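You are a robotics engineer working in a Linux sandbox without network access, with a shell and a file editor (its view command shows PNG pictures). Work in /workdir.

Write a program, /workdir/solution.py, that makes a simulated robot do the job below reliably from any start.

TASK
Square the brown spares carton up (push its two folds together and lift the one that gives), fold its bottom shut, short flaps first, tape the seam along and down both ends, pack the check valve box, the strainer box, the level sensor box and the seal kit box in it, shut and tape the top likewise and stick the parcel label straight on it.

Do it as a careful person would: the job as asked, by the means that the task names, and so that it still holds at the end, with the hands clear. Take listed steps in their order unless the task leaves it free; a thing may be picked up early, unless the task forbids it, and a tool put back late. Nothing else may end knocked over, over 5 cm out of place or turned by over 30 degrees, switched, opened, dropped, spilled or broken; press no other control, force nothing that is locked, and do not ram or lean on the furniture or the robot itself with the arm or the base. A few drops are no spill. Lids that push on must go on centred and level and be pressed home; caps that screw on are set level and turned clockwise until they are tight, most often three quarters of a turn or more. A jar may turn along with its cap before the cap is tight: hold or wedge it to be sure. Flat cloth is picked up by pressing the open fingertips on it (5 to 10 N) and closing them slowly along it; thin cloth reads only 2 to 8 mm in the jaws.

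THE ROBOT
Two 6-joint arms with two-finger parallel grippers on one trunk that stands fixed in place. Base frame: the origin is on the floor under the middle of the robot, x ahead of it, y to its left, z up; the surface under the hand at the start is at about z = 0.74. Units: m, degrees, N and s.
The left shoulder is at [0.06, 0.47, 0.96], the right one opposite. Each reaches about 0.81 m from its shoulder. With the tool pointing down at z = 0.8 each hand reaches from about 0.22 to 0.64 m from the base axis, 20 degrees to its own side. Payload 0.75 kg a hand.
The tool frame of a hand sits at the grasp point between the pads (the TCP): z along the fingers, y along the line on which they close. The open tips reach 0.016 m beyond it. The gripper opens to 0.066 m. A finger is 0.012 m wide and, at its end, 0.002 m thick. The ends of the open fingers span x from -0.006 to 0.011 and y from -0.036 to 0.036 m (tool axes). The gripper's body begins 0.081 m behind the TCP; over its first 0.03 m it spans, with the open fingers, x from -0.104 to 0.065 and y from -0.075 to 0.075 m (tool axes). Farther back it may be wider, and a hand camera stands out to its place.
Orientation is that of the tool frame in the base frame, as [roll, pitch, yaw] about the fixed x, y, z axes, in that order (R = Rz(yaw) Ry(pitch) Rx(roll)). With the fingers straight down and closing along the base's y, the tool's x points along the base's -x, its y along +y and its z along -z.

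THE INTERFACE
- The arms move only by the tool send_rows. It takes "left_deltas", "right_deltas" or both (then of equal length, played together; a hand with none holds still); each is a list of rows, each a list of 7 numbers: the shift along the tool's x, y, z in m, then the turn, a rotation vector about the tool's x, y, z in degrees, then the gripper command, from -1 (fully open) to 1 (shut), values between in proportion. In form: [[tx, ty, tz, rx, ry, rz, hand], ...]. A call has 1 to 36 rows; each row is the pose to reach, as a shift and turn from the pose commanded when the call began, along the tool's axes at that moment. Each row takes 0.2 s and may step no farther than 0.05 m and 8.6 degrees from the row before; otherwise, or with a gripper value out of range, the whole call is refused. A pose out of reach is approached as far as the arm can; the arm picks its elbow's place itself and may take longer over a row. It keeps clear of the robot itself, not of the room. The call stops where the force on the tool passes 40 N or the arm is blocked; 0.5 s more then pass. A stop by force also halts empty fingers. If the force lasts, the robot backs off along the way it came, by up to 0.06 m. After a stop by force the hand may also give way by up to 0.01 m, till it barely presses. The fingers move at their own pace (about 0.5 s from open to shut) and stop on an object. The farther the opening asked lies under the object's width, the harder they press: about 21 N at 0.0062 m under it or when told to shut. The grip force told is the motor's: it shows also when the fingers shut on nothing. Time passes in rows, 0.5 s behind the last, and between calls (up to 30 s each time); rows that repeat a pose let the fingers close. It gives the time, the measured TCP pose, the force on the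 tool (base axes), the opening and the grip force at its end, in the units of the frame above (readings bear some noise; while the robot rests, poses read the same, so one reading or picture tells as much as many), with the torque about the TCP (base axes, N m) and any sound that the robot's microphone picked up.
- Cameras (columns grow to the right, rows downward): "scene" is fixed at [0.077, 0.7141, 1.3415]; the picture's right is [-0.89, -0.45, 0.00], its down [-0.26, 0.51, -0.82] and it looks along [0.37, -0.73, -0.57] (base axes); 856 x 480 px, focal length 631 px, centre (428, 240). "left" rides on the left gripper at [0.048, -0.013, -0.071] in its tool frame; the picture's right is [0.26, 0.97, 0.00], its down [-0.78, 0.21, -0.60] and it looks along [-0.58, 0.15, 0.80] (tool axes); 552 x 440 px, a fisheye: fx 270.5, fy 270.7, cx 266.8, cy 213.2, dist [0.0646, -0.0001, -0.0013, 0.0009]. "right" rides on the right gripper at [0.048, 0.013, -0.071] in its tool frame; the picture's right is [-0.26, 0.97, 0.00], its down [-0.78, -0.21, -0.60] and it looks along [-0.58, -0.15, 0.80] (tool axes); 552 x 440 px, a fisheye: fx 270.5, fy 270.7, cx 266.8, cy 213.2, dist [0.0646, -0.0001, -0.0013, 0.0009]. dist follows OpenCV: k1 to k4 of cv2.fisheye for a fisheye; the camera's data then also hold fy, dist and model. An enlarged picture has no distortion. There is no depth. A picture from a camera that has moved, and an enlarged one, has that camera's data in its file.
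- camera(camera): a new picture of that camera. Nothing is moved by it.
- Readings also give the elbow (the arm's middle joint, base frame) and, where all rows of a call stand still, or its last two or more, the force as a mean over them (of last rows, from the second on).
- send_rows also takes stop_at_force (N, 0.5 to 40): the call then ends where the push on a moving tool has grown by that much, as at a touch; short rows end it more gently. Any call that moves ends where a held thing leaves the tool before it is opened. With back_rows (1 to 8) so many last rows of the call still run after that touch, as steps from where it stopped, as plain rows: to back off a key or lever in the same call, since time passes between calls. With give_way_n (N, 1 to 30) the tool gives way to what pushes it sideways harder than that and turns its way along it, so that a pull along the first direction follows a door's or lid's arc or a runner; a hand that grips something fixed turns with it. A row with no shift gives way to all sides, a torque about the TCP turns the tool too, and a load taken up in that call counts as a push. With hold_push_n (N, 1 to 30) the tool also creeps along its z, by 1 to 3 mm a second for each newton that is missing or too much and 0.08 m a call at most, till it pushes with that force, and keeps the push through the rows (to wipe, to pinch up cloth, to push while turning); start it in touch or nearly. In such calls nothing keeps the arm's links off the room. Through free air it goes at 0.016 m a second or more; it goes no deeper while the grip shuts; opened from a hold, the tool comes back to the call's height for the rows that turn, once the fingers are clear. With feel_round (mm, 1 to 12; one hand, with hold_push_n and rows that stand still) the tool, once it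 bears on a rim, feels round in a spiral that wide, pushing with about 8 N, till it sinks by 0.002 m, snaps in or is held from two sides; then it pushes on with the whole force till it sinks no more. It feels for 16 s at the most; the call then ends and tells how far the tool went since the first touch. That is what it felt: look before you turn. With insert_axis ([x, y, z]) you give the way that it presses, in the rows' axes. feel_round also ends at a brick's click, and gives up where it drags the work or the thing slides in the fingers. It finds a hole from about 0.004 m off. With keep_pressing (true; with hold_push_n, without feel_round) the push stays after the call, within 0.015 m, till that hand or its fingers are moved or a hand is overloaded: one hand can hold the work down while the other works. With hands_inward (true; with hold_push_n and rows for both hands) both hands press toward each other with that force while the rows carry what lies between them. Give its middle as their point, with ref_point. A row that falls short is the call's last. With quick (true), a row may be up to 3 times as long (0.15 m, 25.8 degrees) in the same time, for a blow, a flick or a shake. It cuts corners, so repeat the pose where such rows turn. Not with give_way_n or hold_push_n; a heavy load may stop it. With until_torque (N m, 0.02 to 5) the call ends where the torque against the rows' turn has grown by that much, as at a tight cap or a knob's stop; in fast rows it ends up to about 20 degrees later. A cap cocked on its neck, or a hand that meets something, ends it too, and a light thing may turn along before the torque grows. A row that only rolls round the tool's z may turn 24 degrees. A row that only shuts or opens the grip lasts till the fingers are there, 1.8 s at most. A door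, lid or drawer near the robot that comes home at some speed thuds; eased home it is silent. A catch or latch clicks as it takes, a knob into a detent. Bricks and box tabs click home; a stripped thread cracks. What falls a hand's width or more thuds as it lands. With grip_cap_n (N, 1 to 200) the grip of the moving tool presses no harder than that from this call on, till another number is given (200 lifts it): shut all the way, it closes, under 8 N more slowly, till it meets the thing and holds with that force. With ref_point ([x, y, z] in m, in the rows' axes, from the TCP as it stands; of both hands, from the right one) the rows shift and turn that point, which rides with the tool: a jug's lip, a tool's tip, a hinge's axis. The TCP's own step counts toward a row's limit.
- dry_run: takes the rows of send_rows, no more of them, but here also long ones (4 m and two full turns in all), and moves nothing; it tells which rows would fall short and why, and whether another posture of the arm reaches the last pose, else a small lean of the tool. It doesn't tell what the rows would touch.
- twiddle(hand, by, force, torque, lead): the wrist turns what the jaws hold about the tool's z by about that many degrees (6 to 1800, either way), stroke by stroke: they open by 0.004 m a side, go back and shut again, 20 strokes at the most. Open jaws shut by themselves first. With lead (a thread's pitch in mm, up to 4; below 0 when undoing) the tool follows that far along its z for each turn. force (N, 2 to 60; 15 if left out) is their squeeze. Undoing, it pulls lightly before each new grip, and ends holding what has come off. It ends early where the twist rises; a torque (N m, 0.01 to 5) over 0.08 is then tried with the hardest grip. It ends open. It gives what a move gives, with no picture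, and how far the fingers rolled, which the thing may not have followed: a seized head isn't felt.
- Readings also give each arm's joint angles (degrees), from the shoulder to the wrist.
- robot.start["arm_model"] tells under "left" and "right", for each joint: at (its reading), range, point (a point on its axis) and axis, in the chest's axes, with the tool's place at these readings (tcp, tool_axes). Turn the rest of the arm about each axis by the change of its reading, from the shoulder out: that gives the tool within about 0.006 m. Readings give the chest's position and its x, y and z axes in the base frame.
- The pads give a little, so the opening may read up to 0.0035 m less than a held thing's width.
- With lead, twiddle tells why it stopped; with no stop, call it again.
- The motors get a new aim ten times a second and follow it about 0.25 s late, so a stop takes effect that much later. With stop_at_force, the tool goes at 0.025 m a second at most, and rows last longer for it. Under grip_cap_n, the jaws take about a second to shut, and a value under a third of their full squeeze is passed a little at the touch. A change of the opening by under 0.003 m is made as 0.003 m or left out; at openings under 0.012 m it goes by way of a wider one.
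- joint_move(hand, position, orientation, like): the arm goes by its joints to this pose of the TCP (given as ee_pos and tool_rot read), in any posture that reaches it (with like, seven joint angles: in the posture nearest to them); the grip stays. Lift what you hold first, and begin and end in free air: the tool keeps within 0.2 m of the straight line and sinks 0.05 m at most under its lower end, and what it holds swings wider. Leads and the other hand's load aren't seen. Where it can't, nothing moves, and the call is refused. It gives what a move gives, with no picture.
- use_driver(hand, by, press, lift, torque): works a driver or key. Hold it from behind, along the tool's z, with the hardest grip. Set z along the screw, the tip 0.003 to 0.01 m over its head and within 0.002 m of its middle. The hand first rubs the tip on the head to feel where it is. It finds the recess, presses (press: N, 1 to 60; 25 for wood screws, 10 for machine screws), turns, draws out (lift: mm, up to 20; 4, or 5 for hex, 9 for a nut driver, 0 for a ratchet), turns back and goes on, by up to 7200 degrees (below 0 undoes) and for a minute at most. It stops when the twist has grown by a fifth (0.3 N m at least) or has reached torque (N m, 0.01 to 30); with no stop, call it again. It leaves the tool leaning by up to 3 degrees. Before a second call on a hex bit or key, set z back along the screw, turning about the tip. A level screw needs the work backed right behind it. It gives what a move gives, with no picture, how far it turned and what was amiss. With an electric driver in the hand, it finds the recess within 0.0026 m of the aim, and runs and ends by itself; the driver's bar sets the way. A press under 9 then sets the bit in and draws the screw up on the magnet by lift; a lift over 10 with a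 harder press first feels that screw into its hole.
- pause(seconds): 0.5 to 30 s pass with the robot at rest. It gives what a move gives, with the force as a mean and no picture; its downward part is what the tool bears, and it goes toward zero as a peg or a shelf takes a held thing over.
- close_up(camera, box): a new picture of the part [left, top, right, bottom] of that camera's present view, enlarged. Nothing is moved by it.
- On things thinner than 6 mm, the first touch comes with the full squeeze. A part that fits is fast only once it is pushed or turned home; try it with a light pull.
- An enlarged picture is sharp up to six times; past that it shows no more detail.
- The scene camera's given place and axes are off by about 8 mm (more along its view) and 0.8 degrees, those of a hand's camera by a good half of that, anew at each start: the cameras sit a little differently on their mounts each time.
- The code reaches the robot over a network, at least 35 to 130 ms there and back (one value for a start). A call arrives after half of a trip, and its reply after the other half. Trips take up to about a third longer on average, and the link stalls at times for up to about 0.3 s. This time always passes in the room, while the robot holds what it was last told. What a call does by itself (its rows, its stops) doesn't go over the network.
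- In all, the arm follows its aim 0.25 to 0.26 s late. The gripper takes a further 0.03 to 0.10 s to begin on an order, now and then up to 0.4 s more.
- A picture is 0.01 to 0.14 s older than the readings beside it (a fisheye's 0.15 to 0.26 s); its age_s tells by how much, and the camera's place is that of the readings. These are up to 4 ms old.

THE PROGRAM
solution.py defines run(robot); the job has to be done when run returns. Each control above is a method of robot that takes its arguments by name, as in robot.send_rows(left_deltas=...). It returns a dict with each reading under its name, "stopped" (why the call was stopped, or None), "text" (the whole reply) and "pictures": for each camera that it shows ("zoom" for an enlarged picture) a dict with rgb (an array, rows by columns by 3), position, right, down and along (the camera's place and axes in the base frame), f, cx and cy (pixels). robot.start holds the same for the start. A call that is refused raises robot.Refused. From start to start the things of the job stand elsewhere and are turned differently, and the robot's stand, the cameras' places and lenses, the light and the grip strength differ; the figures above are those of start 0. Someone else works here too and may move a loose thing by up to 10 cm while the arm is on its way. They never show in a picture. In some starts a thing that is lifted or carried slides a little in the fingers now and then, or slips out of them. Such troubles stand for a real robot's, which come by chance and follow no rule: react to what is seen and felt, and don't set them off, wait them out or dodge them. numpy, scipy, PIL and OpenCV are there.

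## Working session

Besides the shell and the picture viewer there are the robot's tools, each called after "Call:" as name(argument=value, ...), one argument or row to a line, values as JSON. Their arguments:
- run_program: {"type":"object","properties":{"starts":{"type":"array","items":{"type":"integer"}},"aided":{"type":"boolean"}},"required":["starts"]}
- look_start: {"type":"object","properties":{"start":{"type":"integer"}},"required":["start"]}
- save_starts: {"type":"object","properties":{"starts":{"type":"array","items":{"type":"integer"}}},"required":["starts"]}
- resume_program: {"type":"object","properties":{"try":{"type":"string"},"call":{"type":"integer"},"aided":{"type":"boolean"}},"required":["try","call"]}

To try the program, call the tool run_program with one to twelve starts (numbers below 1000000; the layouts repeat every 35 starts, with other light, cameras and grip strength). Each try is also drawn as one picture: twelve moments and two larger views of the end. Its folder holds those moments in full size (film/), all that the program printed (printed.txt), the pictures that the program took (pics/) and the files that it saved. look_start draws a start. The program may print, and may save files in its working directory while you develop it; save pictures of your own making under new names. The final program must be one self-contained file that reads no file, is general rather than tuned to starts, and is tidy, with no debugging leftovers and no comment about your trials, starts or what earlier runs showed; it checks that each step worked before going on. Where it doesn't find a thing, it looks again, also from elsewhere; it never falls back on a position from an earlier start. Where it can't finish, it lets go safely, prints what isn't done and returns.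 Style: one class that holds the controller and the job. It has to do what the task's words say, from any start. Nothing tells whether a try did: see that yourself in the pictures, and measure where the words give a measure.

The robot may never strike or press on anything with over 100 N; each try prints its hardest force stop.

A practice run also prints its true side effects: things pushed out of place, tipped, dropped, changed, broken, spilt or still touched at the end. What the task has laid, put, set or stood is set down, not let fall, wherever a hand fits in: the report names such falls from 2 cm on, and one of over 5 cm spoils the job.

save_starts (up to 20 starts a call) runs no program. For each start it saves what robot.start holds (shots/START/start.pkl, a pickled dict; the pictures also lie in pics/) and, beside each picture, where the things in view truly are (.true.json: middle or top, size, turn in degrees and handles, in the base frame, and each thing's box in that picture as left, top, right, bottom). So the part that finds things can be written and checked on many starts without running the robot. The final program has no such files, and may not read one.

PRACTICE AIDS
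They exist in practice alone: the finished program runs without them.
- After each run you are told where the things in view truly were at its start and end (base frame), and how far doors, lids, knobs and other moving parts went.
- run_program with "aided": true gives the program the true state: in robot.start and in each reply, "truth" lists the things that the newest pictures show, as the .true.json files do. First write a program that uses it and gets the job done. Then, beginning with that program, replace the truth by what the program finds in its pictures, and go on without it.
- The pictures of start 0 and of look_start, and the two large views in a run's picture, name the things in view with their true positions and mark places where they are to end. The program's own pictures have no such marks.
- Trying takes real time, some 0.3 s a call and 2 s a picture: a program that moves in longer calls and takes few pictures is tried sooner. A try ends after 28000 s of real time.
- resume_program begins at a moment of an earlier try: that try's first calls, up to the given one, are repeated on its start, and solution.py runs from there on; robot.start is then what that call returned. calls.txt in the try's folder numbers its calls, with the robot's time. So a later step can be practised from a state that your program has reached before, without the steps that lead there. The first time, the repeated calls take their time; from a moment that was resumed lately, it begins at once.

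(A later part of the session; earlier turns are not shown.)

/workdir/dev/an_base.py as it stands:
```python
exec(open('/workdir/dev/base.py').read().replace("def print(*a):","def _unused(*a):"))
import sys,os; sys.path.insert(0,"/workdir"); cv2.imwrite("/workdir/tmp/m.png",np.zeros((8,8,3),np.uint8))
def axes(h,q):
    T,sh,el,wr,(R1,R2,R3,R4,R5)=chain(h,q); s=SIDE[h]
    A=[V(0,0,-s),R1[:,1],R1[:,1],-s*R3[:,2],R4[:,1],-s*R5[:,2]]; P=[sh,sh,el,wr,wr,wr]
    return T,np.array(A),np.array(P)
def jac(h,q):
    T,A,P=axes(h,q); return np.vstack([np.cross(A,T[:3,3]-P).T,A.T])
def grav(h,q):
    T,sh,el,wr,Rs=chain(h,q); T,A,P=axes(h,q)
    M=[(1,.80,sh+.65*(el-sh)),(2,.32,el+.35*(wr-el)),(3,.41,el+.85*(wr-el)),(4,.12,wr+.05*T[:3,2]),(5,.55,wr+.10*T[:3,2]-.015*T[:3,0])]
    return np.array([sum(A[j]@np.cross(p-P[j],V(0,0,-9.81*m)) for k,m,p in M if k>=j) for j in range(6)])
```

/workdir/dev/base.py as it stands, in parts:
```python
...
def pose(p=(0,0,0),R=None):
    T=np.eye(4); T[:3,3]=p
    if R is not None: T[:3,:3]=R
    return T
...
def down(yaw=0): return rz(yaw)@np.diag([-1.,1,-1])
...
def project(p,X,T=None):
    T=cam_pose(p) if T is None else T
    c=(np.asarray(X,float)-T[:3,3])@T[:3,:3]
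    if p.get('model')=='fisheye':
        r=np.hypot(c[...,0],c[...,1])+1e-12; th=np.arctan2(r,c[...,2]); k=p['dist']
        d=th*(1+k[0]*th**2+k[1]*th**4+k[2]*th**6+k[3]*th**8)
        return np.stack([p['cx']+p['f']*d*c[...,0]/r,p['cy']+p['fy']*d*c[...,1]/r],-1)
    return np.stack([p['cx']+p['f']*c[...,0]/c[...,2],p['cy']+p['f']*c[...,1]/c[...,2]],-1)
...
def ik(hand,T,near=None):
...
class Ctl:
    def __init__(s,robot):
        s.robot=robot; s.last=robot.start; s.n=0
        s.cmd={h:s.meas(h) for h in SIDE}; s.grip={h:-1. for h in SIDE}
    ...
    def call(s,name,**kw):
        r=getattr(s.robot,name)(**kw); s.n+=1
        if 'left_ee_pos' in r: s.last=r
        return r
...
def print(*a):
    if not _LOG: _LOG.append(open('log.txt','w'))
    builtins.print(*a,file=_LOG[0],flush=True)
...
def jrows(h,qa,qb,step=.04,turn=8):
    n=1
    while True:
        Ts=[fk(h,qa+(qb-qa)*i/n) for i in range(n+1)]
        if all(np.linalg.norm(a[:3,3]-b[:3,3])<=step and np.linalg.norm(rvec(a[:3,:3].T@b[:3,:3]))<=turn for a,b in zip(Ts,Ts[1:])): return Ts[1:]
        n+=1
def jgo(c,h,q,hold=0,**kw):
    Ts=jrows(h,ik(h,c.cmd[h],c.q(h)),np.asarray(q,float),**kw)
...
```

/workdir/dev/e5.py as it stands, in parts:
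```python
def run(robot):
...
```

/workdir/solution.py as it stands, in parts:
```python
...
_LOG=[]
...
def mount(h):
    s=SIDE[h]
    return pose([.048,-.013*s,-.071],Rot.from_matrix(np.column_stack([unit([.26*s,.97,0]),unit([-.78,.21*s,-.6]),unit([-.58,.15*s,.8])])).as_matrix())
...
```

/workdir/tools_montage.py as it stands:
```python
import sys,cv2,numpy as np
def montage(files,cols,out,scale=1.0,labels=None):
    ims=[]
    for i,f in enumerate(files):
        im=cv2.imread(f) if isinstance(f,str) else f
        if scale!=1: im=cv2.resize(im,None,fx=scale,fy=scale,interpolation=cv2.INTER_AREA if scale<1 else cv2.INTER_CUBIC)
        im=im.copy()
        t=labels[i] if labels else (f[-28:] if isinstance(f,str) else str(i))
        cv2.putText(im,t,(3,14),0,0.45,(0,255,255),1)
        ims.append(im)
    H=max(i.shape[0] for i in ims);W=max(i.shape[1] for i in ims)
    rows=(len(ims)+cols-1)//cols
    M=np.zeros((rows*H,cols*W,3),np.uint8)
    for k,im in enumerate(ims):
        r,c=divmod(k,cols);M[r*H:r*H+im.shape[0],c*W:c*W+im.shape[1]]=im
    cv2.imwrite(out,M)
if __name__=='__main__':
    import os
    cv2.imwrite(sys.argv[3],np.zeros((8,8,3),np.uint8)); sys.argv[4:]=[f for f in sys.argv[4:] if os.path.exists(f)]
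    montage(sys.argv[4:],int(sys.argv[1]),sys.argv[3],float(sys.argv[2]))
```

```bash
cd /workdir; ls -la runs/009_start14 runs/009_start22 | head -30; tail -4 runs/009_start14/calls.txt; tail -5 runs/009_start14/printed.txt; cat runs/009_start22/log.txt | cut -c1-140
```

```text
runs/009_start14:
total 184
drwxr-xr-x  4 agent agent   4096 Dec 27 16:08 .
drwxr-xr-x 12 agent agent   4096 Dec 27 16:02 ..
drwxr-xr-x  2 agent agent  20480 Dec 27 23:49 .link
-rw-r--r--  1 agent agent    235 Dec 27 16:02 log.txt
drwxr-xr-x  2 agent agent   4096 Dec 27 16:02 pics
-rw-r--r--  1 agent agent      0 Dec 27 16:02 printed.txt
-rw-r--r--  1 agent agent 135406 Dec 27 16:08 servo.pkl
-rw-r--r--  1 agent agent  10389 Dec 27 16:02 solution.py

runs/009_start22:
total 184
drwxr-xr-x  4 agent agent   4096 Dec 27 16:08 .
drwxr-xr-x 12 agent agent   4096 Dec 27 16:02 ..
drwxr-xr-x  2 agent agent  20480 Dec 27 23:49 .link
-rw-r--r--  1 agent agent    235 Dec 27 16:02 log.txt
drwxr-xr-x  2 agent agent   4096 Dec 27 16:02 pics
-rw-r--r--  1 agent agent      0 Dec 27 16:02 printed.txt
-rw-r--r--  1 agent agent 135406 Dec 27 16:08 servo.pkl
-rw-r--r--  1 agent agent  10389 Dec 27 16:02 solution.py
[1] t=0.9 anch l p=[0.3461 0.0728 1.0497] e=[-0.7  0.7 -6.9] a=[ 0.8  0.4 -0.1] F=[-12.7  17.1  -8.6] o=0.066 g=0.1
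[3] t=5.8 anch r p=[ 0.3182 -0.154   1.0633] e=[-0.8 -0.5 -8.3] a=[-0.7  0.5  0.1] F=[ -7.8 -11.7 -10.1] o=0.066 g=0.1tail: cannot open 'runs/009_start14/calls.txt' for reading: No such file or directory
```

```bash
cd /workdir; timeout 20 python3 - <<'E'
exec(open('dev/an_base.py').read())
print(ik('right',pose((.62,-.25,.9),down(0))))
E
python3 - <<'E'
s=open('/workdir/dev/base.py').read()
s=s.replace("""    n=1
    while True:
        Ts=[fk""","""    assert np.isfinite(qa).all() and np.isfinite(qb).all(), 'out of reach'
    for n in range(1,150):
        Ts=[fk""").replace("return Ts[1:]\n        n+=1\n","return Ts[1:]\n    raise ValueError('no path')\n")
s=s.replace("        s.robot=robot;","        watchdog(); s.robot=robot;").replace("        r=getattr(s.robot,name)(**kw); s.n+=1","        watchdog(); r=getattr(s.robot,name)(**kw); s.n+=1")
s+='''
import signal
_T0=time.time()
def watchdog(total=1500):
    if time.time()-_T0>total: raise SystemExit('watchdog: total')
    signal.alarm(150)
'''
open('/workdir/dev/base.py','w').write(s)
E
rm -rf runs/009_*/.link
```

```text
None
```

```bash
cd /workdir; timeout 100 python3 - <<'E'
exec(open('dev/an_base.py').read())
from tools_montage import montage
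ims=[]
xs=np.arange(1.0,.1,-.004); ys=np.arange(.5,-.8,-.004)
X,Y=np.meshgrid(xs,ys,indexing='ij'); G=np.stack([X,Y,0*X+.74],-1)
for s in range(35):
    d=pickle.load(open(f'shots/{s}/start.pkl','rb')); p=d['pictures']['scene']; uv=project(p,G).astype(np.float32)
    im=cv2.remap(p['rgb'][...,::-1].copy(),uv[...,0],uv[...,1],1); im=np.clip(im*1.4,0,255).astype(np.uint8)
    for x in (.2,.4,.6): im[int((1-x)/.004),::4]=255
    for y in (.2,0,-.2,-.4): im[::4,int((.5-y)/.004)]=255
    ims.append(im)
montage(ims,6,'tmp/m.png')
E
```

```text
(no output)
```

View /workdir/tmp/m.png

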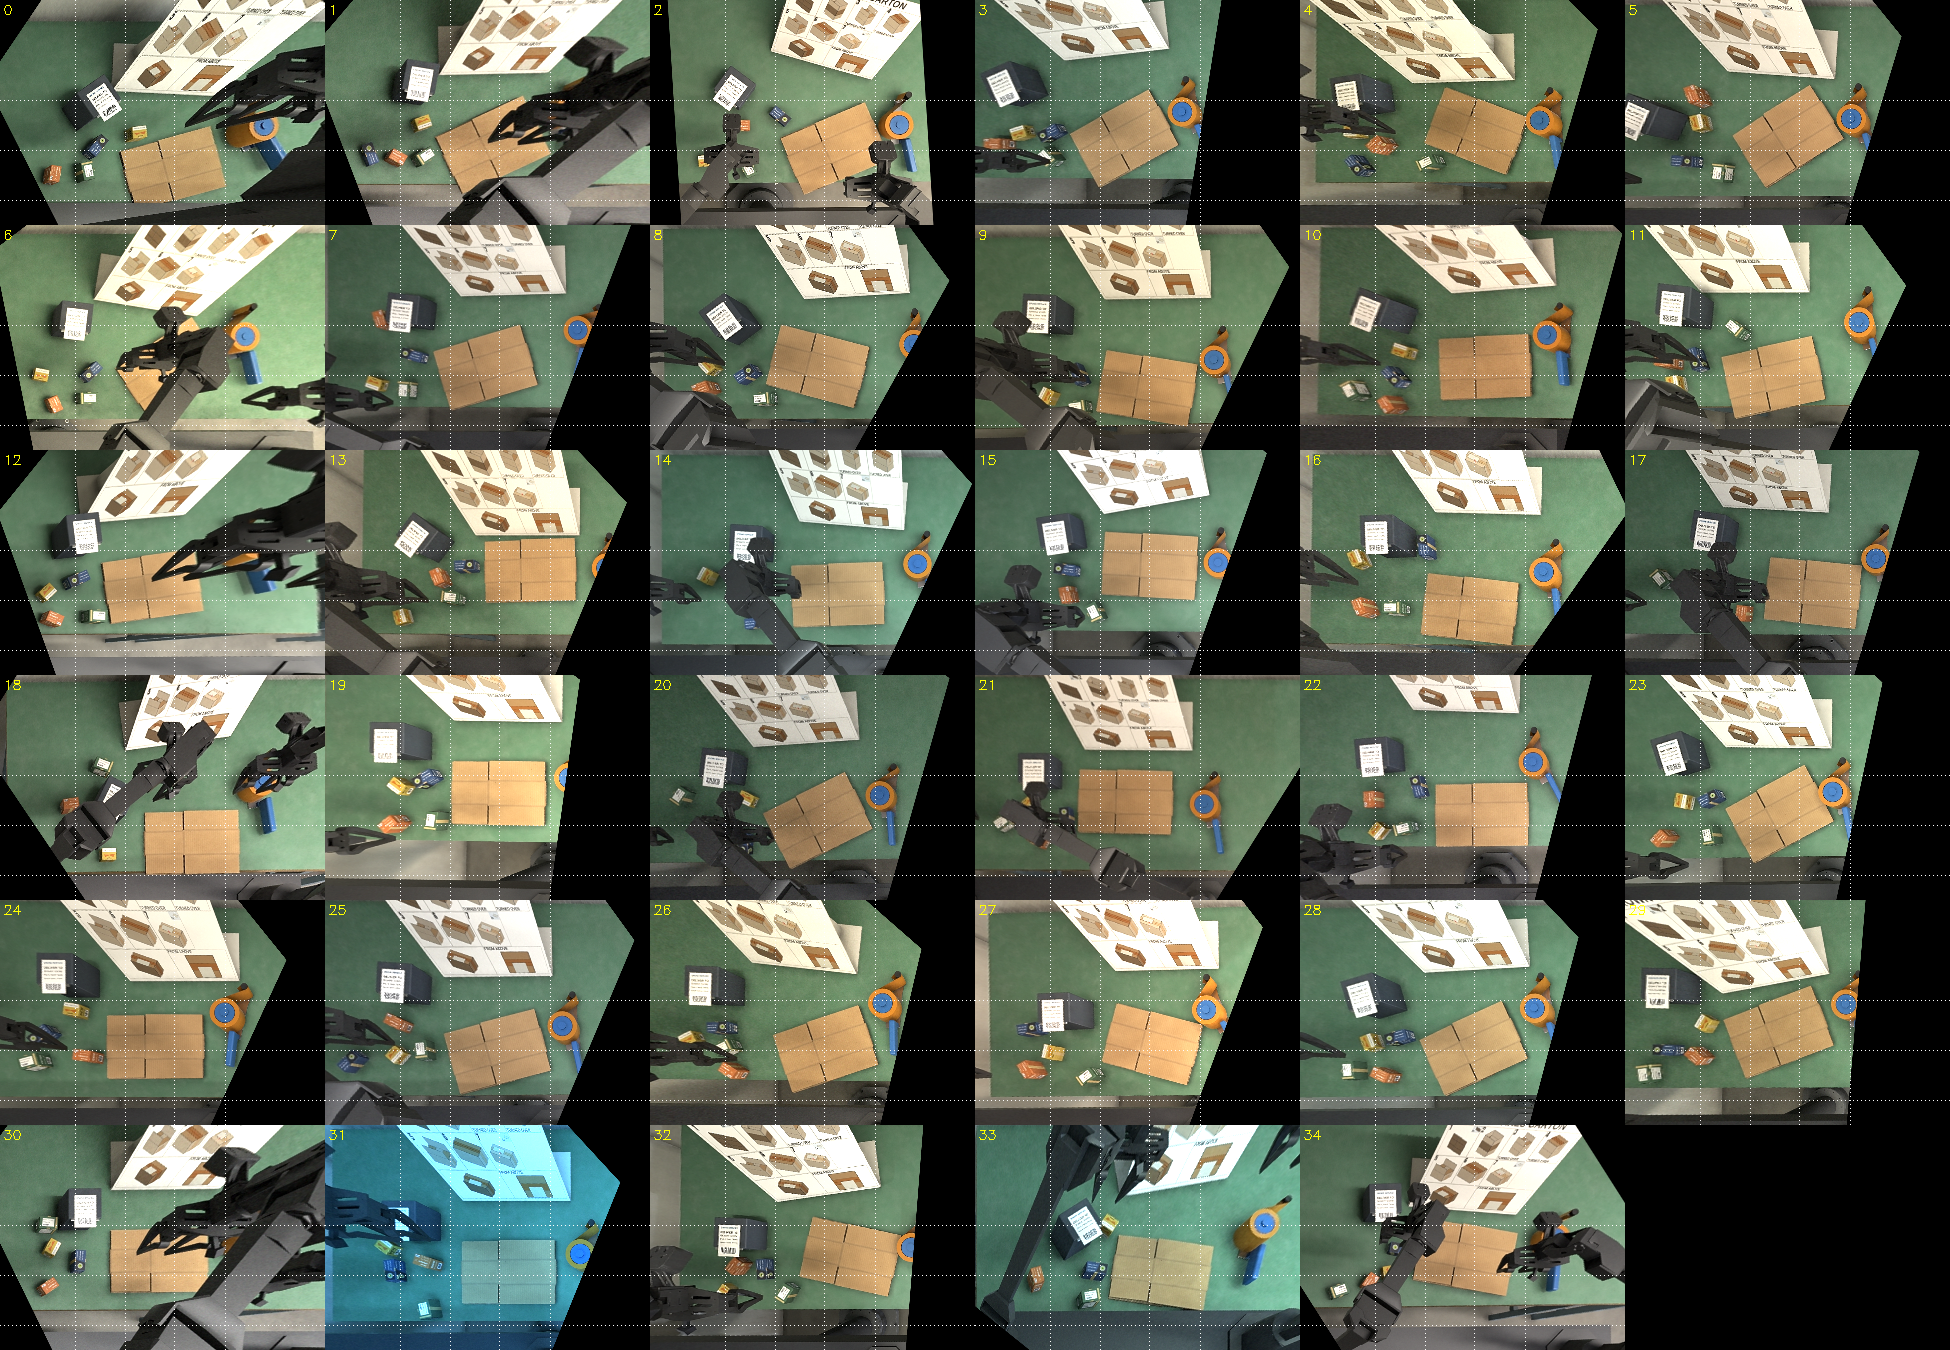

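```bash
mkdir -p /workdir/src; cd /workdir; cat > src/00_geom.py <<'E'
"""Erects, tapes, packs and labels a carton with two soft arms."""
import cv2
import numpy as np
from scipy.ndimage import map_coordinates
from scipy.optimize import least_squares
from scipy.spatial.transform import Rotation

TABLE = 0.74
UP = np.array([0.0, 0.0, 1.0])
SIDE = {"left": 1, "right": -1}
LOW = np.array([-175.0, -104, 2, -175, -105, -175])
HIGH = np.array([175.0, 70, 178, 175, 126, 175])
JAW = 0.066


class Trouble(Exception):
    """A step could not be done."""


# ---------------------------------------------------------------- geometry

def vec(*values):
    return np.array(values, float)


def unit(v):
    v = np.asarray(v, float)
    return v / np.linalg.norm(v, axis=-1, keepdims=True)


def sin(degrees):
    return np.sin(np.radians(degrees))


def cos(degrees):
    return np.cos(np.radians(degrees))


def heading(v):
    return np.degrees(np.arctan2(v[1], v[0]))


def wrap(degrees, period=360):
    return (degrees + period / 2) % period - period / 2


def rx(degrees):
    c, s = cos(degrees), sin(degrees)
    return np.array([[1, 0, 0], [0, c, -s], [0, s, c]])


def ry(degrees):
    c, s = cos(degrees), sin(degrees)
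    return np.array([[c, 0, s], [0, 1, 0], [-s, 0, c]])


def rz(degrees):
    c, s = cos(degrees), sin(degrees)
    return np.array([[c, -s, 0], [s, c, 0], [0, 0, 1]])


def turn(rotvec):
    return cv2.Rodrigues(np.radians(np.asarray(rotvec, float)))[0]


def turn_of(matrix):
    return Rotation.from_matrix(matrix[:3, :3]).as_rotvec(degrees=True)


def pose(position=(0, 0, 0), matrix=None):
    frame = np.eye(4)
    frame[:3, 3] = position
    if matrix is not None:
        frame[:3, :3] = matrix
    return frame


def inv(frame):
    return pose(-frame[:3, :3].T @ frame[:3, 3], frame[:3, :3].T)


def carry(frame, points):
    return np.asarray(points, float) @ frame[:3, :3].T + frame[:3, 3]


def shifted(frame, by):
    return pose(frame[:3, 3] + np.asarray(by, float), frame[:3, :3])


def blend(a, b, share):
    return pose(a[:3, 3] + (b[:3, 3] - a[:3, 3]) * share,
                a[:3, :3] @ turn(turn_of(inv(a) @ b) * share))


def aim(z, x=None, y=None):
    """Axes with the given z, and with x or y as near to the given one as can be."""
    z = unit(z)
    x = unit(np.cross(y, z)) if x is None else unit(x - z * (np.asarray(x) @ z))
    return np.column_stack([x, np.cross(z, x), z])


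def tool_at(place, matrix, point=(0, 0, 0)):
    """The tool pose that brings a point of the tool to a place."""
    return pose(np.asarray(place, float) - matrix @ np.asarray(point, float), matrix)


# -------------------------------------------------------------- kinematics

def links(hand, q):
    """Tool pose, joint axes and joint places at the joint angles q."""
    s = SIDE[hand]
    waist = rz(-s * q[0])
    upper = waist @ ry(q[1])
    fore = upper @ ry(q[2])
    rolled = fore @ rz(-s * q[3])
    bent = rolled @ ry(q[4])
    shoulder = vec(0.06, 0.47 * s, 0.96)
    elbow = shoulder + upper @ vec(0.06, 0, 0.3)
    wrist = elbow + 0.3 * fore[:, 2]
    tool = pose(wrist + 0.2 * bent[:, 2], bent @ rz(-s * q[5]))
    axes = [-s * UP, waist[:, 1], waist[:, 1], -s * fore[:, 2], rolled[:, 1], -s * bent[:, 2]]
    return tool, np.array(axes), np.array([shoulder, shoulder, elbow, wrist, wrist, wrist])


def forward(hand, q):
    return links(hand, q)[0]


def inverse(hand, tool, near=None, margin=3.0):
    """Joint angles for a tool pose (the wrist posture nearest to near), or None."""
    s = SIDE[hand]
    w = tool[:3, 3] - 0.2 * tool[:3, 2] - vec(0.06, 0.47 * s, 0.96)
    out, far, upper = np.hypot(w[0], w[1]), np.linalg.norm(w), np.hypot(0.06, 0.3)
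    if not 0.1 < far < 0.602:
        return None
    lean = np.degrees(np.arctan2(out, w[2]) - np.arccos((far ** 2 + upper ** 2 - 0.09) / (2 * far * upper)))
    q1, q2 = -s * heading(w), lean - heading((0.3, 0.06))
    q3 = heading((w[2] - upper * cos(lean), out - upper * sin(lean))) % 360 - q2
    m = (rz(-s * q1) @ ry(q2 + q3)).T @ tool[:3, :3]
    q4, q6 = -s * heading(m[:2, 2]), -s * heading((-m[2, 0], m[2, 1]))
    q5 = np.degrees(np.arccos(np.clip(m[2, 2], -1, 1)))
    both = [vec(q1, q2, q3, wrap(q4), q5, wrap(q6)), vec(q1, q2, q3, wrap(q4 + 180), -q5, wrap(q6 + 180))]
    if near is None:
        q = min(both, key=lambda q: abs(q[3]))
    else:
        q = min(both, key=lambda q: np.abs(q - near)[3:5].sum())
    return q if (q > LOW + margin).all() and (q < HIGH - margin).all() else None


def weight_torques(hand, q, load=None):
    """Torque of the arm's own weight, and of a load (mass, place in the tool), on each joint."""
    tool, axes, places = links(hand, q)
    shoulder, elbow, wrist = places[1:4]
    masses = [(1, 0.80, shoulder + 0.65 * (elbow - shoulder)), (2, 0.32, elbow + 0.35 * (wrist - elbow)),
              (3, 0.41, elbow + 0.85 * (wrist - elbow)), (4, 0.12, carry(tool, (0, 0, -0.15))),
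              (5, 0.55, carry(tool, (-0.015, 0, -0.1)))]
    if load is not None:
        masses.append((5, load[0], carry(tool, load[1])))
    torques = np.zeros(6)
    for last, mass, place in masses:
        lever = place - places[:last + 1]
        torques[:last + 1] += 9.81 * mass * (axes[:last + 1, 1] * lever[:, 0] - axes[:last + 1, 0] * lever[:, 1])
    return torques


def hand_points(opening=JAW):
    """Outermost points of the gripper in the tool frame."""
    points = []
    for s in (-1, 1):
        points += [(x, s * (opening / 2 + 0.002), 0.016) for x in (-0.006, 0.008)]
        points += [(x, s * (opening / 2 + y), -0.058) for x in (-0.031, 0.028) for y in (0.006, 0.028)]
        points += [(x, s * (opening / 2 + y), -0.02) for x in (-0.018, 0.018) for y in (0.003, 0.014)]
        points += [(x, s * 0.075, z) for x in (-0.025, 0.025) for z in (-0.078, -0.105)]
        points += [(x, s * 0.025, z) for x in (0.04, 0.065) for z in (-0.07, -0.095)]
        points += [(x, s * 0.022, z) for x in (-0.115, -0.06) for z in (-0.088, -0.135)]
        points += [(x, s * 0.035, z) for x in (-0.035, 0.035) for z in (-0.15, -0.22)]
    return np.array(points)


# ----------------------------------------------------------------- cameras

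def project(view, points):
    local = (np.asarray(points, float) - view["pose"][:3, 3]) @ view["pose"][:3, :3]
    if view.get("model") == "fisheye":
        out = np.hypot(local[..., 0], local[..., 1]) + 1e-12
        angle = np.arctan2(out, local[..., 2])
        scale = angle * np.polyval([*view["dist"][::-1], 1], angle ** 2) / out
    else:
        scale = 1 / np.maximum(local[..., 2], 1e-3)
    return local[..., :2] * scale[..., None] * (view["f"], view.get("fy", view["f"])) + (view["cx"], view["cy"])


def rays(view, pixels):
    flat = (np.asarray(pixels, float) - (view["cx"], view["cy"])) / (view["f"], view.get("fy", view["f"]))
    depth = np.ones(flat.shape[:-1])
    if view.get("model") == "fisheye":
        angle = out = np.linalg.norm(flat, axis=-1) + 1e-12
        for _ in range(8):
            angle = out / np.polyval([*view["dist"][::-1], 1], angle ** 2)
        flat, depth = flat * (np.sin(angle) / out)[..., None], np.cos(angle)
    return unit(np.concatenate([flat, depth[..., None]], -1)) @ view["pose"][:3, :3].T


def on_level(view, pixels, height):
    ray, eye = rays(view, pixels), view["pose"][:3, 3]
    return eye + ray * ((height - eye[2]) / np.minimum(ray[..., 2], -0.02))[..., None]


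def camera_pose(picture):
    axes = np.column_stack([picture["right"], picture["down"], picture["along"]])
    return pose(picture["position"], Rotation.from_matrix(axes).as_matrix())


def nudge(values):
    """A small pose from a shift in mm and a turn in degrees."""
    return pose(np.asarray(values[:3]) / 1000, turn(values[3:6]))


E
cat > src/20_motion.py <<'E'
# --------------------------------------------------------------- the robot

class CartonPacker:
    """The controller of both arms, and the job."""

    def __init__(self, robot):
        self.robot = robot
        self.reading = robot.start
        self.offset = {hand: np.zeros(6) for hand in SIDE}
        self.flex = {hand: vec(0, 0, -0.1, -0.1, -0.1, 0) for hand in SIDE}
        self.mount = {hand: inv(self.read_pose(hand)) @ camera_pose(robot.start["pictures"][hand]) for hand in SIDE}
        self.mount_error = {hand: np.eye(4) for hand in SIDE}
        self.scene_error = np.eye(4)
        self.load = {hand: None for hand in SIDE}
        self.grip = {hand: -1.0 for hand in SIDE}
        self.command = {hand: self.read_pose(hand) for hand in SIDE}
        self.goal = {hand: self.joints(hand) for hand in SIDE}
        self.drag = {hand: np.zeros(6) for hand in SIDE}
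        self.trim = {hand: np.zeros(6) for hand in SIDE}
        self.adrift = {hand: True for hand in SIDE}

    # ---- readings

    def call(self, name, **arguments):
        self.reading = getattr(self.robot, name)(**arguments)
        return self.reading

    def read_pose(self, hand):
        axes = Rotation.from_euler("xyz", self.reading[hand + "_tool_rot"], degrees=True)
        return pose(self.reading[hand + "_ee_pos"], axes.as_matrix())

    def read_joints(self, hand):
        return np.delete(np.array(self.reading[hand + "_joint angles"], float), 2)

    def joint_error(self, hand, q):
        return self.offset[hand] + self.flex[hand] * weight_torques(hand, q, self.load[hand])

    def joints(self, hand):
        """The true joint angles, as far as the calibration knows them."""
        q = self.read_joints(hand)
        return q + self.joint_error(hand, q)

    def where(self, hand):
        return forward(hand, self.joints(hand))

    def aimed(self, hand):
        return forward(hand, self.goal[hand])

    def opening(self, hand):
        return self.reading[hand + "_opening"]

    # ---- motion

    def command_for(self, hand, q, drag):
        """The pose to ask for, so that the joints come to rest at q despite sag and friction."""
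        torques = weight_torques(hand, q, self.load[hand])
        sag = vec(0, 0.21, 0.08, 0.6, 0.25, 0) * torques
        friction = vec(0.13, 0.5 + 0.06 * torques[1], 0.25, 0.1, 0.15, 0.15)
        asked = q - self.joint_error(hand, q) - sag + friction * drag + self.trim[hand]
        asked[2] = max(asked[2], 19)
        return forward(hand, asked)

    def anchor(self, hand):
        """Makes the commanded pose known again, in free air."""
        self.goal[hand], self.trim[hand], self.drag[hand] = self.joints(hand), np.zeros(6), np.zeros(6)
        self.joint_move(hand, self.goal[hand])

    def joint_move(self, hand, q):
        target = self.command_for(hand, q, 0)
        angles = Rotation.from_matrix(target[:3, :3]).as_euler("xyz", degrees=True)
        reply = self.call("joint_move", hand=hand, position=target[:3, 3].tolist(), orientation=angles.tolist(),
                          like=np.insert(q, 2, 0).tolist())
        self.command[hand], self.goal[hand], self.adrift[hand] = target, q, bool(reply["stopped"])

    def follow(self, paths, grips=None, rest=0, **options):
        """Plays joint paths of one or both arms together. Tells whether they ran to their end."""
        count = max(len(path) for path in paths.values()) + rest
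        self.grip.update(grips or {})
        steps = {hand: [] for hand in paths}
        for hand, path in paths.items():
            q, drag = self.goal[hand], self.drag[hand]
            for goal in (list(path) + [path[-1]] * count)[:count]:
                drag = np.clip(drag + (goal - q) / 0.4, -1, 1)
                steps[hand].append((goal, drag, self.command_for(hand, goal, drag)))
                q = goal
        for first in range(0, count, 18 if count > 36 and options else 36):
            part = {hand: steps[hand][first:first + (18 if count > 36 and options else 36)] for hand in paths}
            if not self.send(part, options):
                return False
        return True

    def send(self, part, options):
        rows = {}
        for hand, steps in part.items():
            moves = [inv(self.command[hand]) @ step[2] for step in steps]
            rows[hand + "_deltas"] = [[*map(float, move[:3, 3]), *map(float, turn_of(move)), self.grip[hand]]
                                      for move in moves]
        reply = self.call("send_rows", **rows, **options)
        for hand, steps in part.items():
            self.goal[hand], self.drag[hand], self.command[hand] = steps[-1]
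            if reply["stopped"]:
                self.command[hand], self.goal[hand] = self.read_pose(hand), self.joints(hand)
                self.adrift[hand] = True
        return not reply["stopped"]

    def glide(self, left=None, right=None, step=0.02, twist=6.0, **options):
        """Moves the tools along straight lines through the given poses."""
        ways = {hand: way if isinstance(way, list) else [way]
                for hand, way in (("left", left), ("right", right)) if way is not None}
        legs = max(len(way) for way in ways.values())
        ways = {hand: [self.aimed(hand)] + (way + [way[-1]] * legs)[:legs] for hand, way in ways.items()}
        paths = {hand: [self.goal[hand]] for hand in ways}
        for leg in range(legs):
            moves = [inv(way[leg]) @ way[leg + 1] for way in ways.values()]
            count = max(max(np.linalg.norm(m[:3, 3]) / step, np.linalg.norm(turn_of(m)) / twist) for m in moves)
            count = max(1, int(np.ceil(count - 1e-6)))
            for hand, way in ways.items():
                for i in range(count):
                    q = inverse(hand, blend(way[leg], way[leg + 1], (i + 1) / count), paths[hand][-1], 1.5)
                    if q is None or np.abs(q - paths[hand][-1]).max() > 60:
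                        raise Trouble(f"the {hand} hand cannot reach {way[leg + 1][:3, 3].round(3)}")
                    paths[hand].append(q)
        return self.follow({hand: path[1:] for hand, path in paths.items()}, **options)

    def swing(self, left=None, right=None, step=0.03, twist=6.5, **options):
        """Moves the arms in free air straight through the given joint angles."""
        paths = {}
        for hand, way in (("left", left), ("right", right)):
            if way is None:
                continue
            if self.adrift[hand]:
                self.anchor(hand)
            self.trim[hand] = np.zeros(6)
            way = [self.goal[hand]] + (way if isinstance(way, list) else [way])
            paths[hand] = [q for a, b in zip(way, way[1:]) for q in self.joint_steps(hand, a, b, step, twist)]
        return self.follow(paths, **options)

    @staticmethod
    def joint_steps(hand, start, end, step, twist):
        probes = [forward(hand, start + (end - start) * share) for share in np.linspace(0, 1, 13)]
        moves = [inv(a) @ b for a, b in zip(probes, probes[1:])]
        count = 12 * max(max(np.linalg.norm(m[:3, 3]) / step, np.linalg.norm(turn_of(m)) / twist) for m in moves)
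        count = int(np.ceil(max(count, np.abs(end - start).max() / 10, 1)))
        return [start + (end - start) * (i + 1) / count for i in range(count)]

    def settle(self, *hands, within=0.002, rounds=3):
        """Trims the command, in free air, till the tools stand where they are aimed."""
        for _ in range(rounds):
            off = [hand for hand in hands
                   if np.linalg.norm(self.where(hand)[:3, 3] - self.aimed(hand)[:3, 3]) > within]
            if not off:
                break
            for hand in off:
                self.trim[hand] = np.clip(self.trim[hand] + 0.8 * (self.goal[hand] - self.joints(hand)), -1.5, 1.5)
            self.follow({hand: [self.goal[hand]] for hand in off}, rest=1)

    def jaws(self, hand, opening, **options):
        self.follow({hand: [self.goal[hand]]}, {hand: float(np.clip(1 - 2 * opening / JAW, -1, 1))}, 3, **options)

    # ---- pictures

    def view_of(self, camera, picture):
        view = {key: picture[key] for key in ("rgb", "f", "fy", "cx", "cy", "dist", "model") if key in picture}
        view["camera"], view["told"] = camera, camera_pose(picture)
        if camera == "scene":
            view["pose"] = self.scene_error @ view["told"]
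        else:
            view["q"], view["opening"] = self.read_joints(camera), self.opening(camera)
            view["lens"] = inv(self.read_pose(camera) @ self.mount[camera]) @ view["told"]
            view["pose"] = self.where(camera) @ self.mount[camera] @ self.mount_error[camera] @ view["lens"]
        return view

    def look(self, camera):
        return self.view_of(camera, self.call("camera", camera=camera)["pictures"][camera])

E
cat > dev/devtail.py <<'E'

# ======== development only
import time,signal,pickle,builtins,base64,zlib,traceback
np.set_printoptions(precision=4, suppress=True, linewidth=200)
_T0=time.time(); _LOG=[]
def log(*a):
    if not _LOG: _LOG.append(open('log.txt','w'))
    builtins.print(*a,file=_LOG[0],flush=True)
def keep(name,obj): pickle.dump(obj,open(name+'.pkl','wb'))
def thing(tr,n): return [t for t in tr if t['name']==n][0]
def brief(truth):
    o=[];c=''
    for t in truth or []:
        n=t['name'].replace('brown spares carton','C')
        if 'now' in t: o.append(f"{''.join(w[0] for w in n.split()[1:])}={t['now']:.0f}")
        elif n=='C': c+=f"C={t['centre']} yaw {t['yaw']} tilt {t['tilt']} "
        elif 'gun' in n or 'parcel' in n: c+=f"{n.split()[-1]}={t['centre']} y{t['yaw']} t{t['tilt']} "
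    return c+' '.join(sorted(o))
class Dev(CartonPacker):
    n=0; limit=2400
    def call(s,name,**kw):
        if time.time()-_T0>s.limit: raise SystemExit('watchdog')
        signal.alarm(400)
        r=super().call(name,**kw); s.n+=1
        if r.get('stopped'): log('STOP',s.n,r['stopped'])
        for k in r:
            if 'sound' in k or 'hear' in k: log('SOUND',s.n,r[k])
        return r
    def show(s,tag='',*hands):
        for h in hands or SIDE:
            M=s.where(h); C=s.aimed(h)
            log(f"[{s.n}] {tag} {h[0]} p={M[:3,3].round(3)} e={np.round(1000*(M[:3,3]-C[:3,3])).astype(int)} a={turn_of(M@inv(C)).round(1)} F={np.round(s.reading[h+'_ft_force']).astype(int)} o={s.opening(h)} q={s.read_joints(h).round().astype(int)}")
    def snap(s,tag,X=None,half=.3,cam='scene'):
        if cam!='scene' or X is None: r=s.call('camera',camera=cam); p=r['pictures'][cam]
        else:
            v=s.scene0; u=project(v,X); hx=np.clip(half*v['f']/np.linalg.norm(X-v['pose'][:3,3]),72,420); hy=hx*.56
            x=np.clip(u[0],hx,856-hx); y=np.clip(u[1],hy,480-hy)
            r=s.call('close_up',camera='scene',box=[int(x-hx),int(y-hy),int(x+hx),int(y+hy)]); p=r['pictures']['zoom']
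        cv2.imwrite(f's{s.n:04d}_{tag}.jpg',p['rgb'][...,::-1]); s.truth=r.get('truth'); log(f'    [{s.n}]',tag,brief(s.truth))
        v=s.view_of(cam,p); keep(f's{s.n:04d}',(v,s.truth)); return v
    def mark(s,name):
        keep('state_'+name,{k:v for k,v in s.__dict__.items() if k not in('robot','reading')}); log('== mark',name,'call',s.n,'t',s.reading['time_s'],'wall',int(time.time()-_T0))
def begin(robot):
    signal.alarm(400)
    c=Dev.__new__(Dev)
    if STATE:
        c.__dict__.update(pickle.loads(zlib.decompress(base64.b64decode(STATE)))); c.robot=robot; c.reading=robot.start
    else:
        c.__init__(robot); c.scene0=c.view_of('scene',robot.start['pictures']['scene']); c.truth0=robot.start.get('truth')
        c.which=int(np.argmin([np.linalg.norm(np.array(p)-c.scene0['told'][:3,3]) for p in CAMS]))
        if c.which in CAL:
            for h in SIDE:
                b=np.array(CAL[c.which][h]); c.offset[h]=b[:6]; c.flex[h]=b[12:18]; c.mount_error[h]=nudge(b[6:12])
    return c
E
cat > mk <<'E'
#!/usr/bin/env python3
# ./mk dev/exp.py [run state]  -> dev solution.py ;  ./mk final -> clean solution.py
import sys,glob,pickle,base64,zlib,os
os.chdir('/workdir')
src=''.join(open(f).read() for f in sorted(glob.glob('src/*.py')) if sys.argv[1]=='final' or '99_' not in f)
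if sys.argv[1]!='final':
    st=''
    if len(sys.argv)>2:
        raw=open(f'runs/{sys.argv[2]}/state_{sys.argv[3]}.pkl','rb').read(); st=base64.b64encode(zlib.compress(raw)).decode(); print('resume call',pickle.loads(raw)['n'])
    src+=open('dev/devtail.py').read()+open('dev/consts.py').read()+f'STATE={st!r}\nFROM={(sys.argv[3] if st else None)!r}\n'+open(sys.argv[1]).read()
compile(src,'solution.py','exec'); open('solution.py','w').write(src)
E
python3 - <<'E'
import pickle,numpy as np
R=pickle.load(open('/workdir/tmp/cal2.pkl','rb')); CAL={}
for (st,h),(d,b,C) in R.items(): CAL.setdefault(st,{})[h]=np.round(b,2).tolist()
CAMS=[pickle.load(open(f'/workdir/shots/{s}/start.pkl','rb'))['pictures']['scene']['position'].tolist() for s in range(35)]
open('/workdir/dev/consts.py','w').write(f'CAL={CAL}\nCAMS={CAMS}\n')
E
cat > dev/an.py <<'E'
import sys,os,glob
sys.path.insert(0,'/workdir'); os.chdir('/workdir')
exec(''.join(open(f).read() for f in sorted(glob.glob('src/*.py')) if '99_' not in f)+open('dev/devtail.py').read()+open('dev/consts.py').read())
from tools_montage import montage
cv2.imwrite('tmp/m.png',np.zeros((8,8,3),np.uint8))
def load(f): return pickle.load(open(f,'rb'))
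E
cat > dev/x1.py <<'E'
PARK=vec(-15,-10,80,0,90,0)
def square(c):
    t=thing(c.truth0,'brown spares carton'); C=pose((*t['centre'][:2],TABLE),rz(t['yaw'])); ex,ey=C[:3,0],C[:3,1]; mid=carry(C,(.03,0,.06))
    RL=aim(ex*sin(40)-UP*cos(40),-ex); RR=aim(-ex*sin(22)-UP*cos(22),ex); tip=vec(.006,0,.016)
    L=lambda x,z: tool_at(carry(C,(x,0,z)),RL,tip); R=lambda x,z,a=22: tool_at(carry(C,(x,0,z)),aim(-ex*sin(a)-UP*cos(a),ex),tip)
    c.swing(inverse('left',L(-.135,.12)),inverse('right',R(.285,.12)))
    c.glide(L(-.135,.02),R(.285,.02),rest=1); c.show('above'); c.settle('left','right'); c.show('settled')
    c.glide(L(-.135,-.002),R(.285,-.002),step=.006,rest=1); c.show('down')
    c.glide(L(-.118,-.002),R(.262,-.002),step=.005,rest=1); c.show('in'); c.snap('in',mid); c.snap('inR',cam='right')
    c.glide(right=R(.252,.0),step=.003,rest=1); c.show('in2');c.snap('in2R',cam='right')
    for a0,a1 in ((0,15),(15,45),(45,90)):
        c.glide(right=[R(.11+.005+.137*cos(a),.137*sin(a),22+a*.2) for a in np.arange(a0+3,a1+1,3)],rest=1); c.show(a1); c.snap(f'c{a1}',mid)
    c.mark('up')
    c.glide(right=shifted(c.aimed('right'),ex*.1),step=.01,rest=2); c.snap('free',mid)
    c.call('pause',seconds=10); c.snap('free10',mid)
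def gun(c):
    c.swing(PARK,inverse('right',pose((.42,-.55,1.0),aim(vec(-.3,0,-1),vec(-1,0,0)))),rest=1); c.snap('g',cam='right')
    t=thing(c.truth,'blue tape gun'); G=pose((*t['centre'][:2],.769),rz(t['yaw'])); u,v=G[:3,0],G[:3,1]
    R=aim(u*cos(35)-UP*sin(35),-u); T=pose(carry(G,(-.062,-.017,-.004)),R); log(inverse('right',T))
    c.swing(right=inverse('right',pose(T[:3,3]+vec(0,0,.2),aim(u*cos(65)-UP*sin(65),-u))))
    for a,z in((55,.1),(45,.06)): log(inverse('right',pose(T[:3,3]+vec(0,0,z),aim(u*cos(a)-UP*sin(a),-u))))
    c.swing(right=inverse('right',shifted(T,(0,0,.07))),rest=1); c.settle('right'); c.show('pre','right'); c.snap('pre',cam='right')
    c.glide(right=T,step=.01,rest=1); c.settle('right'); c.show('at','right'); c.jaws('right',0); c.show('shut','right'); c.snap('shut',cam='right')
    c.mark('grip')
    c.glide(right=shifted(T,(0,0,.12)),step=.01,rest=2); c.show('lift','right'); c.snap('lift',cam='right'); c.snap('lift')
    c.swing(right=inverse('right',pose((.5,-.4,1.1),aim(vec(0,0,-1),-u))),rest=2); c.show('hang','right'); c.snap('hang',cam='right'); c.snap('hang')
def run(robot):
    c=begin(robot); (square if c.which==14 else gun)(c)
E
./mk dev/x1.py
```

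```text
(no output)
```

Call:
run_program(
  starts=[14,22],
  aided=true,
)

```text
start 14: the program crashed; ended at 14 s after 11 calls; force stops 0; side effects: pk carton right is still touched; pk carton left is still touched; picture: runs/010_start14/film.png
truly, at the start (base frame, m): brown spares carton middle [0.417, -0.181, 0.742], turned -88.0 degrees; check valve box middle [0.47, 0.027, 0.757], turned -165.0 degrees; brown spares carton inside top [0.375, -0.183, 0.818], turned -88.0 degrees; strainer box middle [0.405, 0.126, 0.76], turned 55.0 degrees; level sensor box middle [0.302, 0.059, 0.755], turned 96.0 degrees; seal kit box middle [0.488, 0.253, 0.754], turned 151.0 degrees; parcel label middle [0.577, 0.062, 0.815], turned -93.0 degrees; brown spares carton left bottom flap middle [0.333, -0.149, 0.748], turned to 0.0 degrees (shut 90.0, open 0.0); brown spares carton left wall middle [0.415, -0.146, 0.748], turned to 2.0 degrees (shut 90.0, open 0.0); brown spares carton front bottom flap middle [0.33, -0.185, 0.742], turned to 0.0 degrees (shut 90.0, open 0.0); brown spares carton left top flap middle [0.498, -0.143, 0.748], turned to 0.0 degrees (shut 90.0, open 0.0); brown spares carton front top flap middle [0.503, -0.178, 0.742], turned to 0.0 degrees (shut 90.0, open 0.0); brown spares carton back bottom flap middle [0.336, -0.334, 0.751], turned to 0.0 degrees (shut 90.0, open 0.0); brown spares carton back wall middle [0.422, -0.331, 0.751], turned to 178.0 degrees (shut 90.0, open 0.0); brown spares carton back top flap middle [0.508, -0.328, 0.751], turned to 0.0 degrees (shut 90.0, open 0.0); label feeder middle [0.603, 0.061, 0.777], turned -93.0 degrees
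truly, at the end (base frame, m): brown spares carton middle [0.417, -0.177, 0.742], turned -88.0 degrees; check valve box middle [0.47, 0.027, 0.757], turned -165.0 degrees; brown spares carton inside top [0.375, -0.178, 0.819], turned -88.0 degrees; strainer box middle [0.405, 0.126, 0.76], turned 55.0 degrees; level sensor box middle [0.302, 0.059, 0.755], turned 96.0 degrees; seal kit box middle [0.488, 0.253, 0.754], turned 151.0 degrees; parcel label middle [0.577, 0.062, 0.815], turned -93.0 degrees; brown spares carton right wall middle [0.423, -0.362, 0.744], turned to 2.0 degrees (shut 90.0, open 0.0); brown spares carton left wall middle [0.416, -0.142, 0.748], turned to 2.0 degrees (shut 90.0, open 0.0); brown spares carton left bottom flap middle [0.333, -0.145, 0.748], turned to 0.0 degrees (shut 90.0, open 0.0); brown spares carton right top flap middle [0.505, -0.359, 0.744], turned to -0.0 degrees (shut 90.0, open 0.0); brown spares carton right bottom flap middle [0.341, -0.365, 0.744], turned to -0.0 degrees (shut 90.0, open 0.0); brown spares carton back wall middle [0.422, -0.327, 0.751], turned to 178.0 degrees (shut 90.0, open 0.0); brown spares carton left top flap middle [0.498, -0.139, 0.748], turned to 0.0 degrees (shut 90.0, open 0.0); brown spares carton back top flap middle [0.508, -0.324, 0.751], turned to 0.0 degrees (shut 90.0, open 0.0); brown spares carton back bottom flap middle [0.336, -0.33, 0.751], turned to 0.0 degrees (shut 90.0, open 0.0)
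truly, parts that move: brown spares carton left bottom flap turns from 90 (shut) to 0 (open) degrees: 0 at the start, 0 to 0 on the way, 0 at the end; brown spares carton left wall turns from 90 (shut) to 0 (open) degrees: 2 at the start, 2 to 2 on the way, 2 at the end; brown spares carton front bottom flap turns from 90 (shut) to 0 (open) degrees: 0 at the start, 0 to 0 on the way, 0 at the end; brown spares carton left top flap turns from 90 (shut) to 0 (open) degrees: 0 at the start, 0 to 0 on the way, 0 at the end; brown spares carton front top flap turns from 90 (shut) to 0 (open) degrees: 0 at the start, 0 to 0 on the way, 0 at the end; brown spares carton back bottom flap turns from 90 (shut) to 0 (open) degrees: 0 at the start, 0 to 0 on the way, 0 at the end; brown spares carton back wall turns from 90 (shut) to 0 (open) degrees: 178 at the start, 178 to 178 on the way, 178 at the end; brown spares carton back top flap turns from 90 (shut) to 0 (open) degrees: 0 at the start, 0 to 0 on the way, 0 at the end
Traceback (most recent call last):
  File "solution.py", line 479, in run
    c=begin(robot); (square if c.which==14 else gun)(c)
                    ~~~~~~~~~~~~~~~~~~~~~~~~~~~~~~~~^^^
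  File "solution.py", line 460, in square
    c.glide(L(-.118,-.002),R(.262,-.002),step=.005,rest=1); c.show('in'); c.snap('in',mid); c.snap('inR',cam='right')
                                                                                            ~~~~~~^^^^^^^^^^^^^^^^^^^
  File "solution.py", line 433, in snap
    v=s.view_of(cam,p); keep(f's{s.n:04d}',(v,s.truth)); return v
  File "solution.py", line 386, in view_of
    view["q"], view["opening"] = self.read_joints(camera), self.opening(camera)
                                 ~~~~~~~~~~~~~~~~^^^^^^^^
  File "solution.py", line 251, in read_joints
    return np.delete(np.array(self.reading[hand + "_joint angles"], float), 2)
                              ~~~~~~~~~~~~^^^^^^^^^^^^^^^^^^^^^^^^
KeyError: 'right_joint angles'

start 22: the program crashed; ended at 7 s after 4 calls; force stops 0; side effects: none; picture: runs/010_start22/film.png
truly, at the start (base frame, m): brown spares carton middle [0.444, -0.166, 0.742], turned -89.0 degrees; check valve box middle [0.391, 0.05, 0.757], turned 105.0 degrees; brown spares carton inside top [0.402, -0.167, 0.818], turned -89.0 degrees; strainer box middle [0.503, 0.172, 0.76], turned -176.0 degrees; level sensor box middle [0.554, -0.001, 0.755], turned -164.0 degrees; seal kit box middle [0.383, 0.154, 0.754], turned -39.0 degrees; parcel label middle [0.639, 0.126, 0.815], turned -85.0 degrees; brown spares carton left bottom flap middle [0.361, -0.132, 0.748], turned to 0.0 degrees (shut 90.0, open 0.0); brown spares carton front bottom flap middle [0.357, -0.167, 0.742], turned to 0.0 degrees (shut 90.0, open 0.0); brown spares carton left wall middle [0.443, -0.131, 0.748], turned to 2.0 degrees (shut 90.0, open 0.0); brown spares carton back bottom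 flap middle [0.359, -0.317, 0.751], turned to 0.0 degrees (shut 90.0, open 0.0); brown spares carton back wall middle [0.445, -0.316, 0.751], turned to 178.0 degrees (shut 90.0, open 0.0); brown spares carton left top flap middle [0.526, -0.13, 0.748], turned to 0.0 degrees (shut 90.0, open 0.0); brown spares carton right bottom flap middle [0.363, -0.352, 0.744], turned to -0.0 degrees (shut 90.0, open 0.0); brown spares carton front top flap middle [0.53, -0.165, 0.742], turned to 0.0 degrees (shut 90.0, open 0.0); brown spares carton right wall middle [0.446, -0.351, 0.744], turned to 2.0 degrees (shut 90.0, open 0.0)
truly, at the end (base frame, m): brown spares carton middle [0.444, -0.166, 0.742], turned -89.0 degrees; check valve box middle [0.391, 0.05, 0.757], turned 105.0 degrees; brown spares carton inside top [0.402, -0.167, 0.818], turned -89.0 degrees; strainer box middle [0.503, 0.172, 0.76], turned -176.0 degrees; level sensor box middle [0.554, -0.001, 0.755], turned -164.0 degrees; seal kit box middle [0.383, 0.154, 0.754], turned -39.0 degrees; parcel label middle [0.639, 0.126, 0.815], turned -85.0 degrees; brown spares carton right wall middle [0.446, -0.351, 0.744], turned to 2.0 degrees (shut 90.0, open 0.0); blue tape gun middle [0.611, -0.48, 0.769], turned 28.0 degrees; brown spares carton right bottom flap middle [0.363, -0.352, 0.744], turned to -0.0 degrees (shut 90.0, open 0.0); brown spares carton back wall middle [0.445, -0.316, 0.751], turned to 178.0 degrees (shut 90.0, open 0.0); brown spares carton back bottom flap middle [0.359, -0.317, 0.751], turned to 0.0 degrees (shut 90.0, open 0.0); brown spares carton back top flap middle [0.532, -0.315, 0.751], turned to 0.0 degrees (shut 90.0, open 0.0)
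truly, parts that move: brown spares carton left bottom flap turns from 90 (shut) to 0 (open) degrees: 0 at the start, 0 to 0 on the way, 0 at the end; brown spares carton front bottom flap turns from 90 (shut) to 0 (open) degrees: 0 at the start, 0 to 0 on the way, 0 at the end; brown spares carton left wall turns from 90 (shut) to 0 (open) degrees: 2 at the start, 2 to 2 on the way, 2 at the end; brown spares carton back bottom flap turns from 90 (shut) to 0 (open) degrees: 0 at the start, 0 to 0 on the way, 0 at the end; brown spares carton back wall turns from 90 (shut) to 0 (open) degrees: 178 at the start, 178 to 178 on the way, 178 at the end; brown spares carton left top flap turns from 90 (shut) to 0 (open) degrees: 0 at the start, 0 to 0 on the way, 0 at the end; brown spares carton right bottom flap turns from 90 (shut) to 0 (open) degrees: -0 at the start, -0 to -0 on the way, -0 at the end; brown spares carton front top flap turns from 90 (shut) to 0 (open) degrees: 0 at the start, 0 to 0 on the way, 0 at the end
Traceback (most recent call last):
  File "solution.py", line 479, in run
    c=begin(robot); (square if c.which==14 else gun)(c)
                    ~~~~~~~~~~~~~~~~~~~~~~~~~~~~~~~~^^^
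  File "solution.py", line 468, in gun
    c.swing(PARK,inverse('right',pose((.42,-.55,1.0),aim(vec(-.3,0,-1),vec(-1,0,0)))),rest=1); c.snap('g',cam='right')
                                                                                               ~~~~~~^^^^^^^^^^^^^^^^^
  File "solution.py", line 433, in snap
    v=s.view_of(cam,p); keep(f's{s.n:04d}',(v,s.truth)); return v
  File "solution.py", line 386, in view_of
    view["q"], view["opening"] = self.read_joints(camera), self.opening(camera)
                                 ~~~~~~~~~~~~~~~~^^^^^^^^
  File "solution.py", line 251, in read_joints
    return np.delete(np.array(self.reading[hand + "_joint angles"], float), 2)
                              ~~~~~~~~~~~~^^^^^^^^^^^^^^^^^^^^^^^^
KeyError: 'right_joint angles'
```

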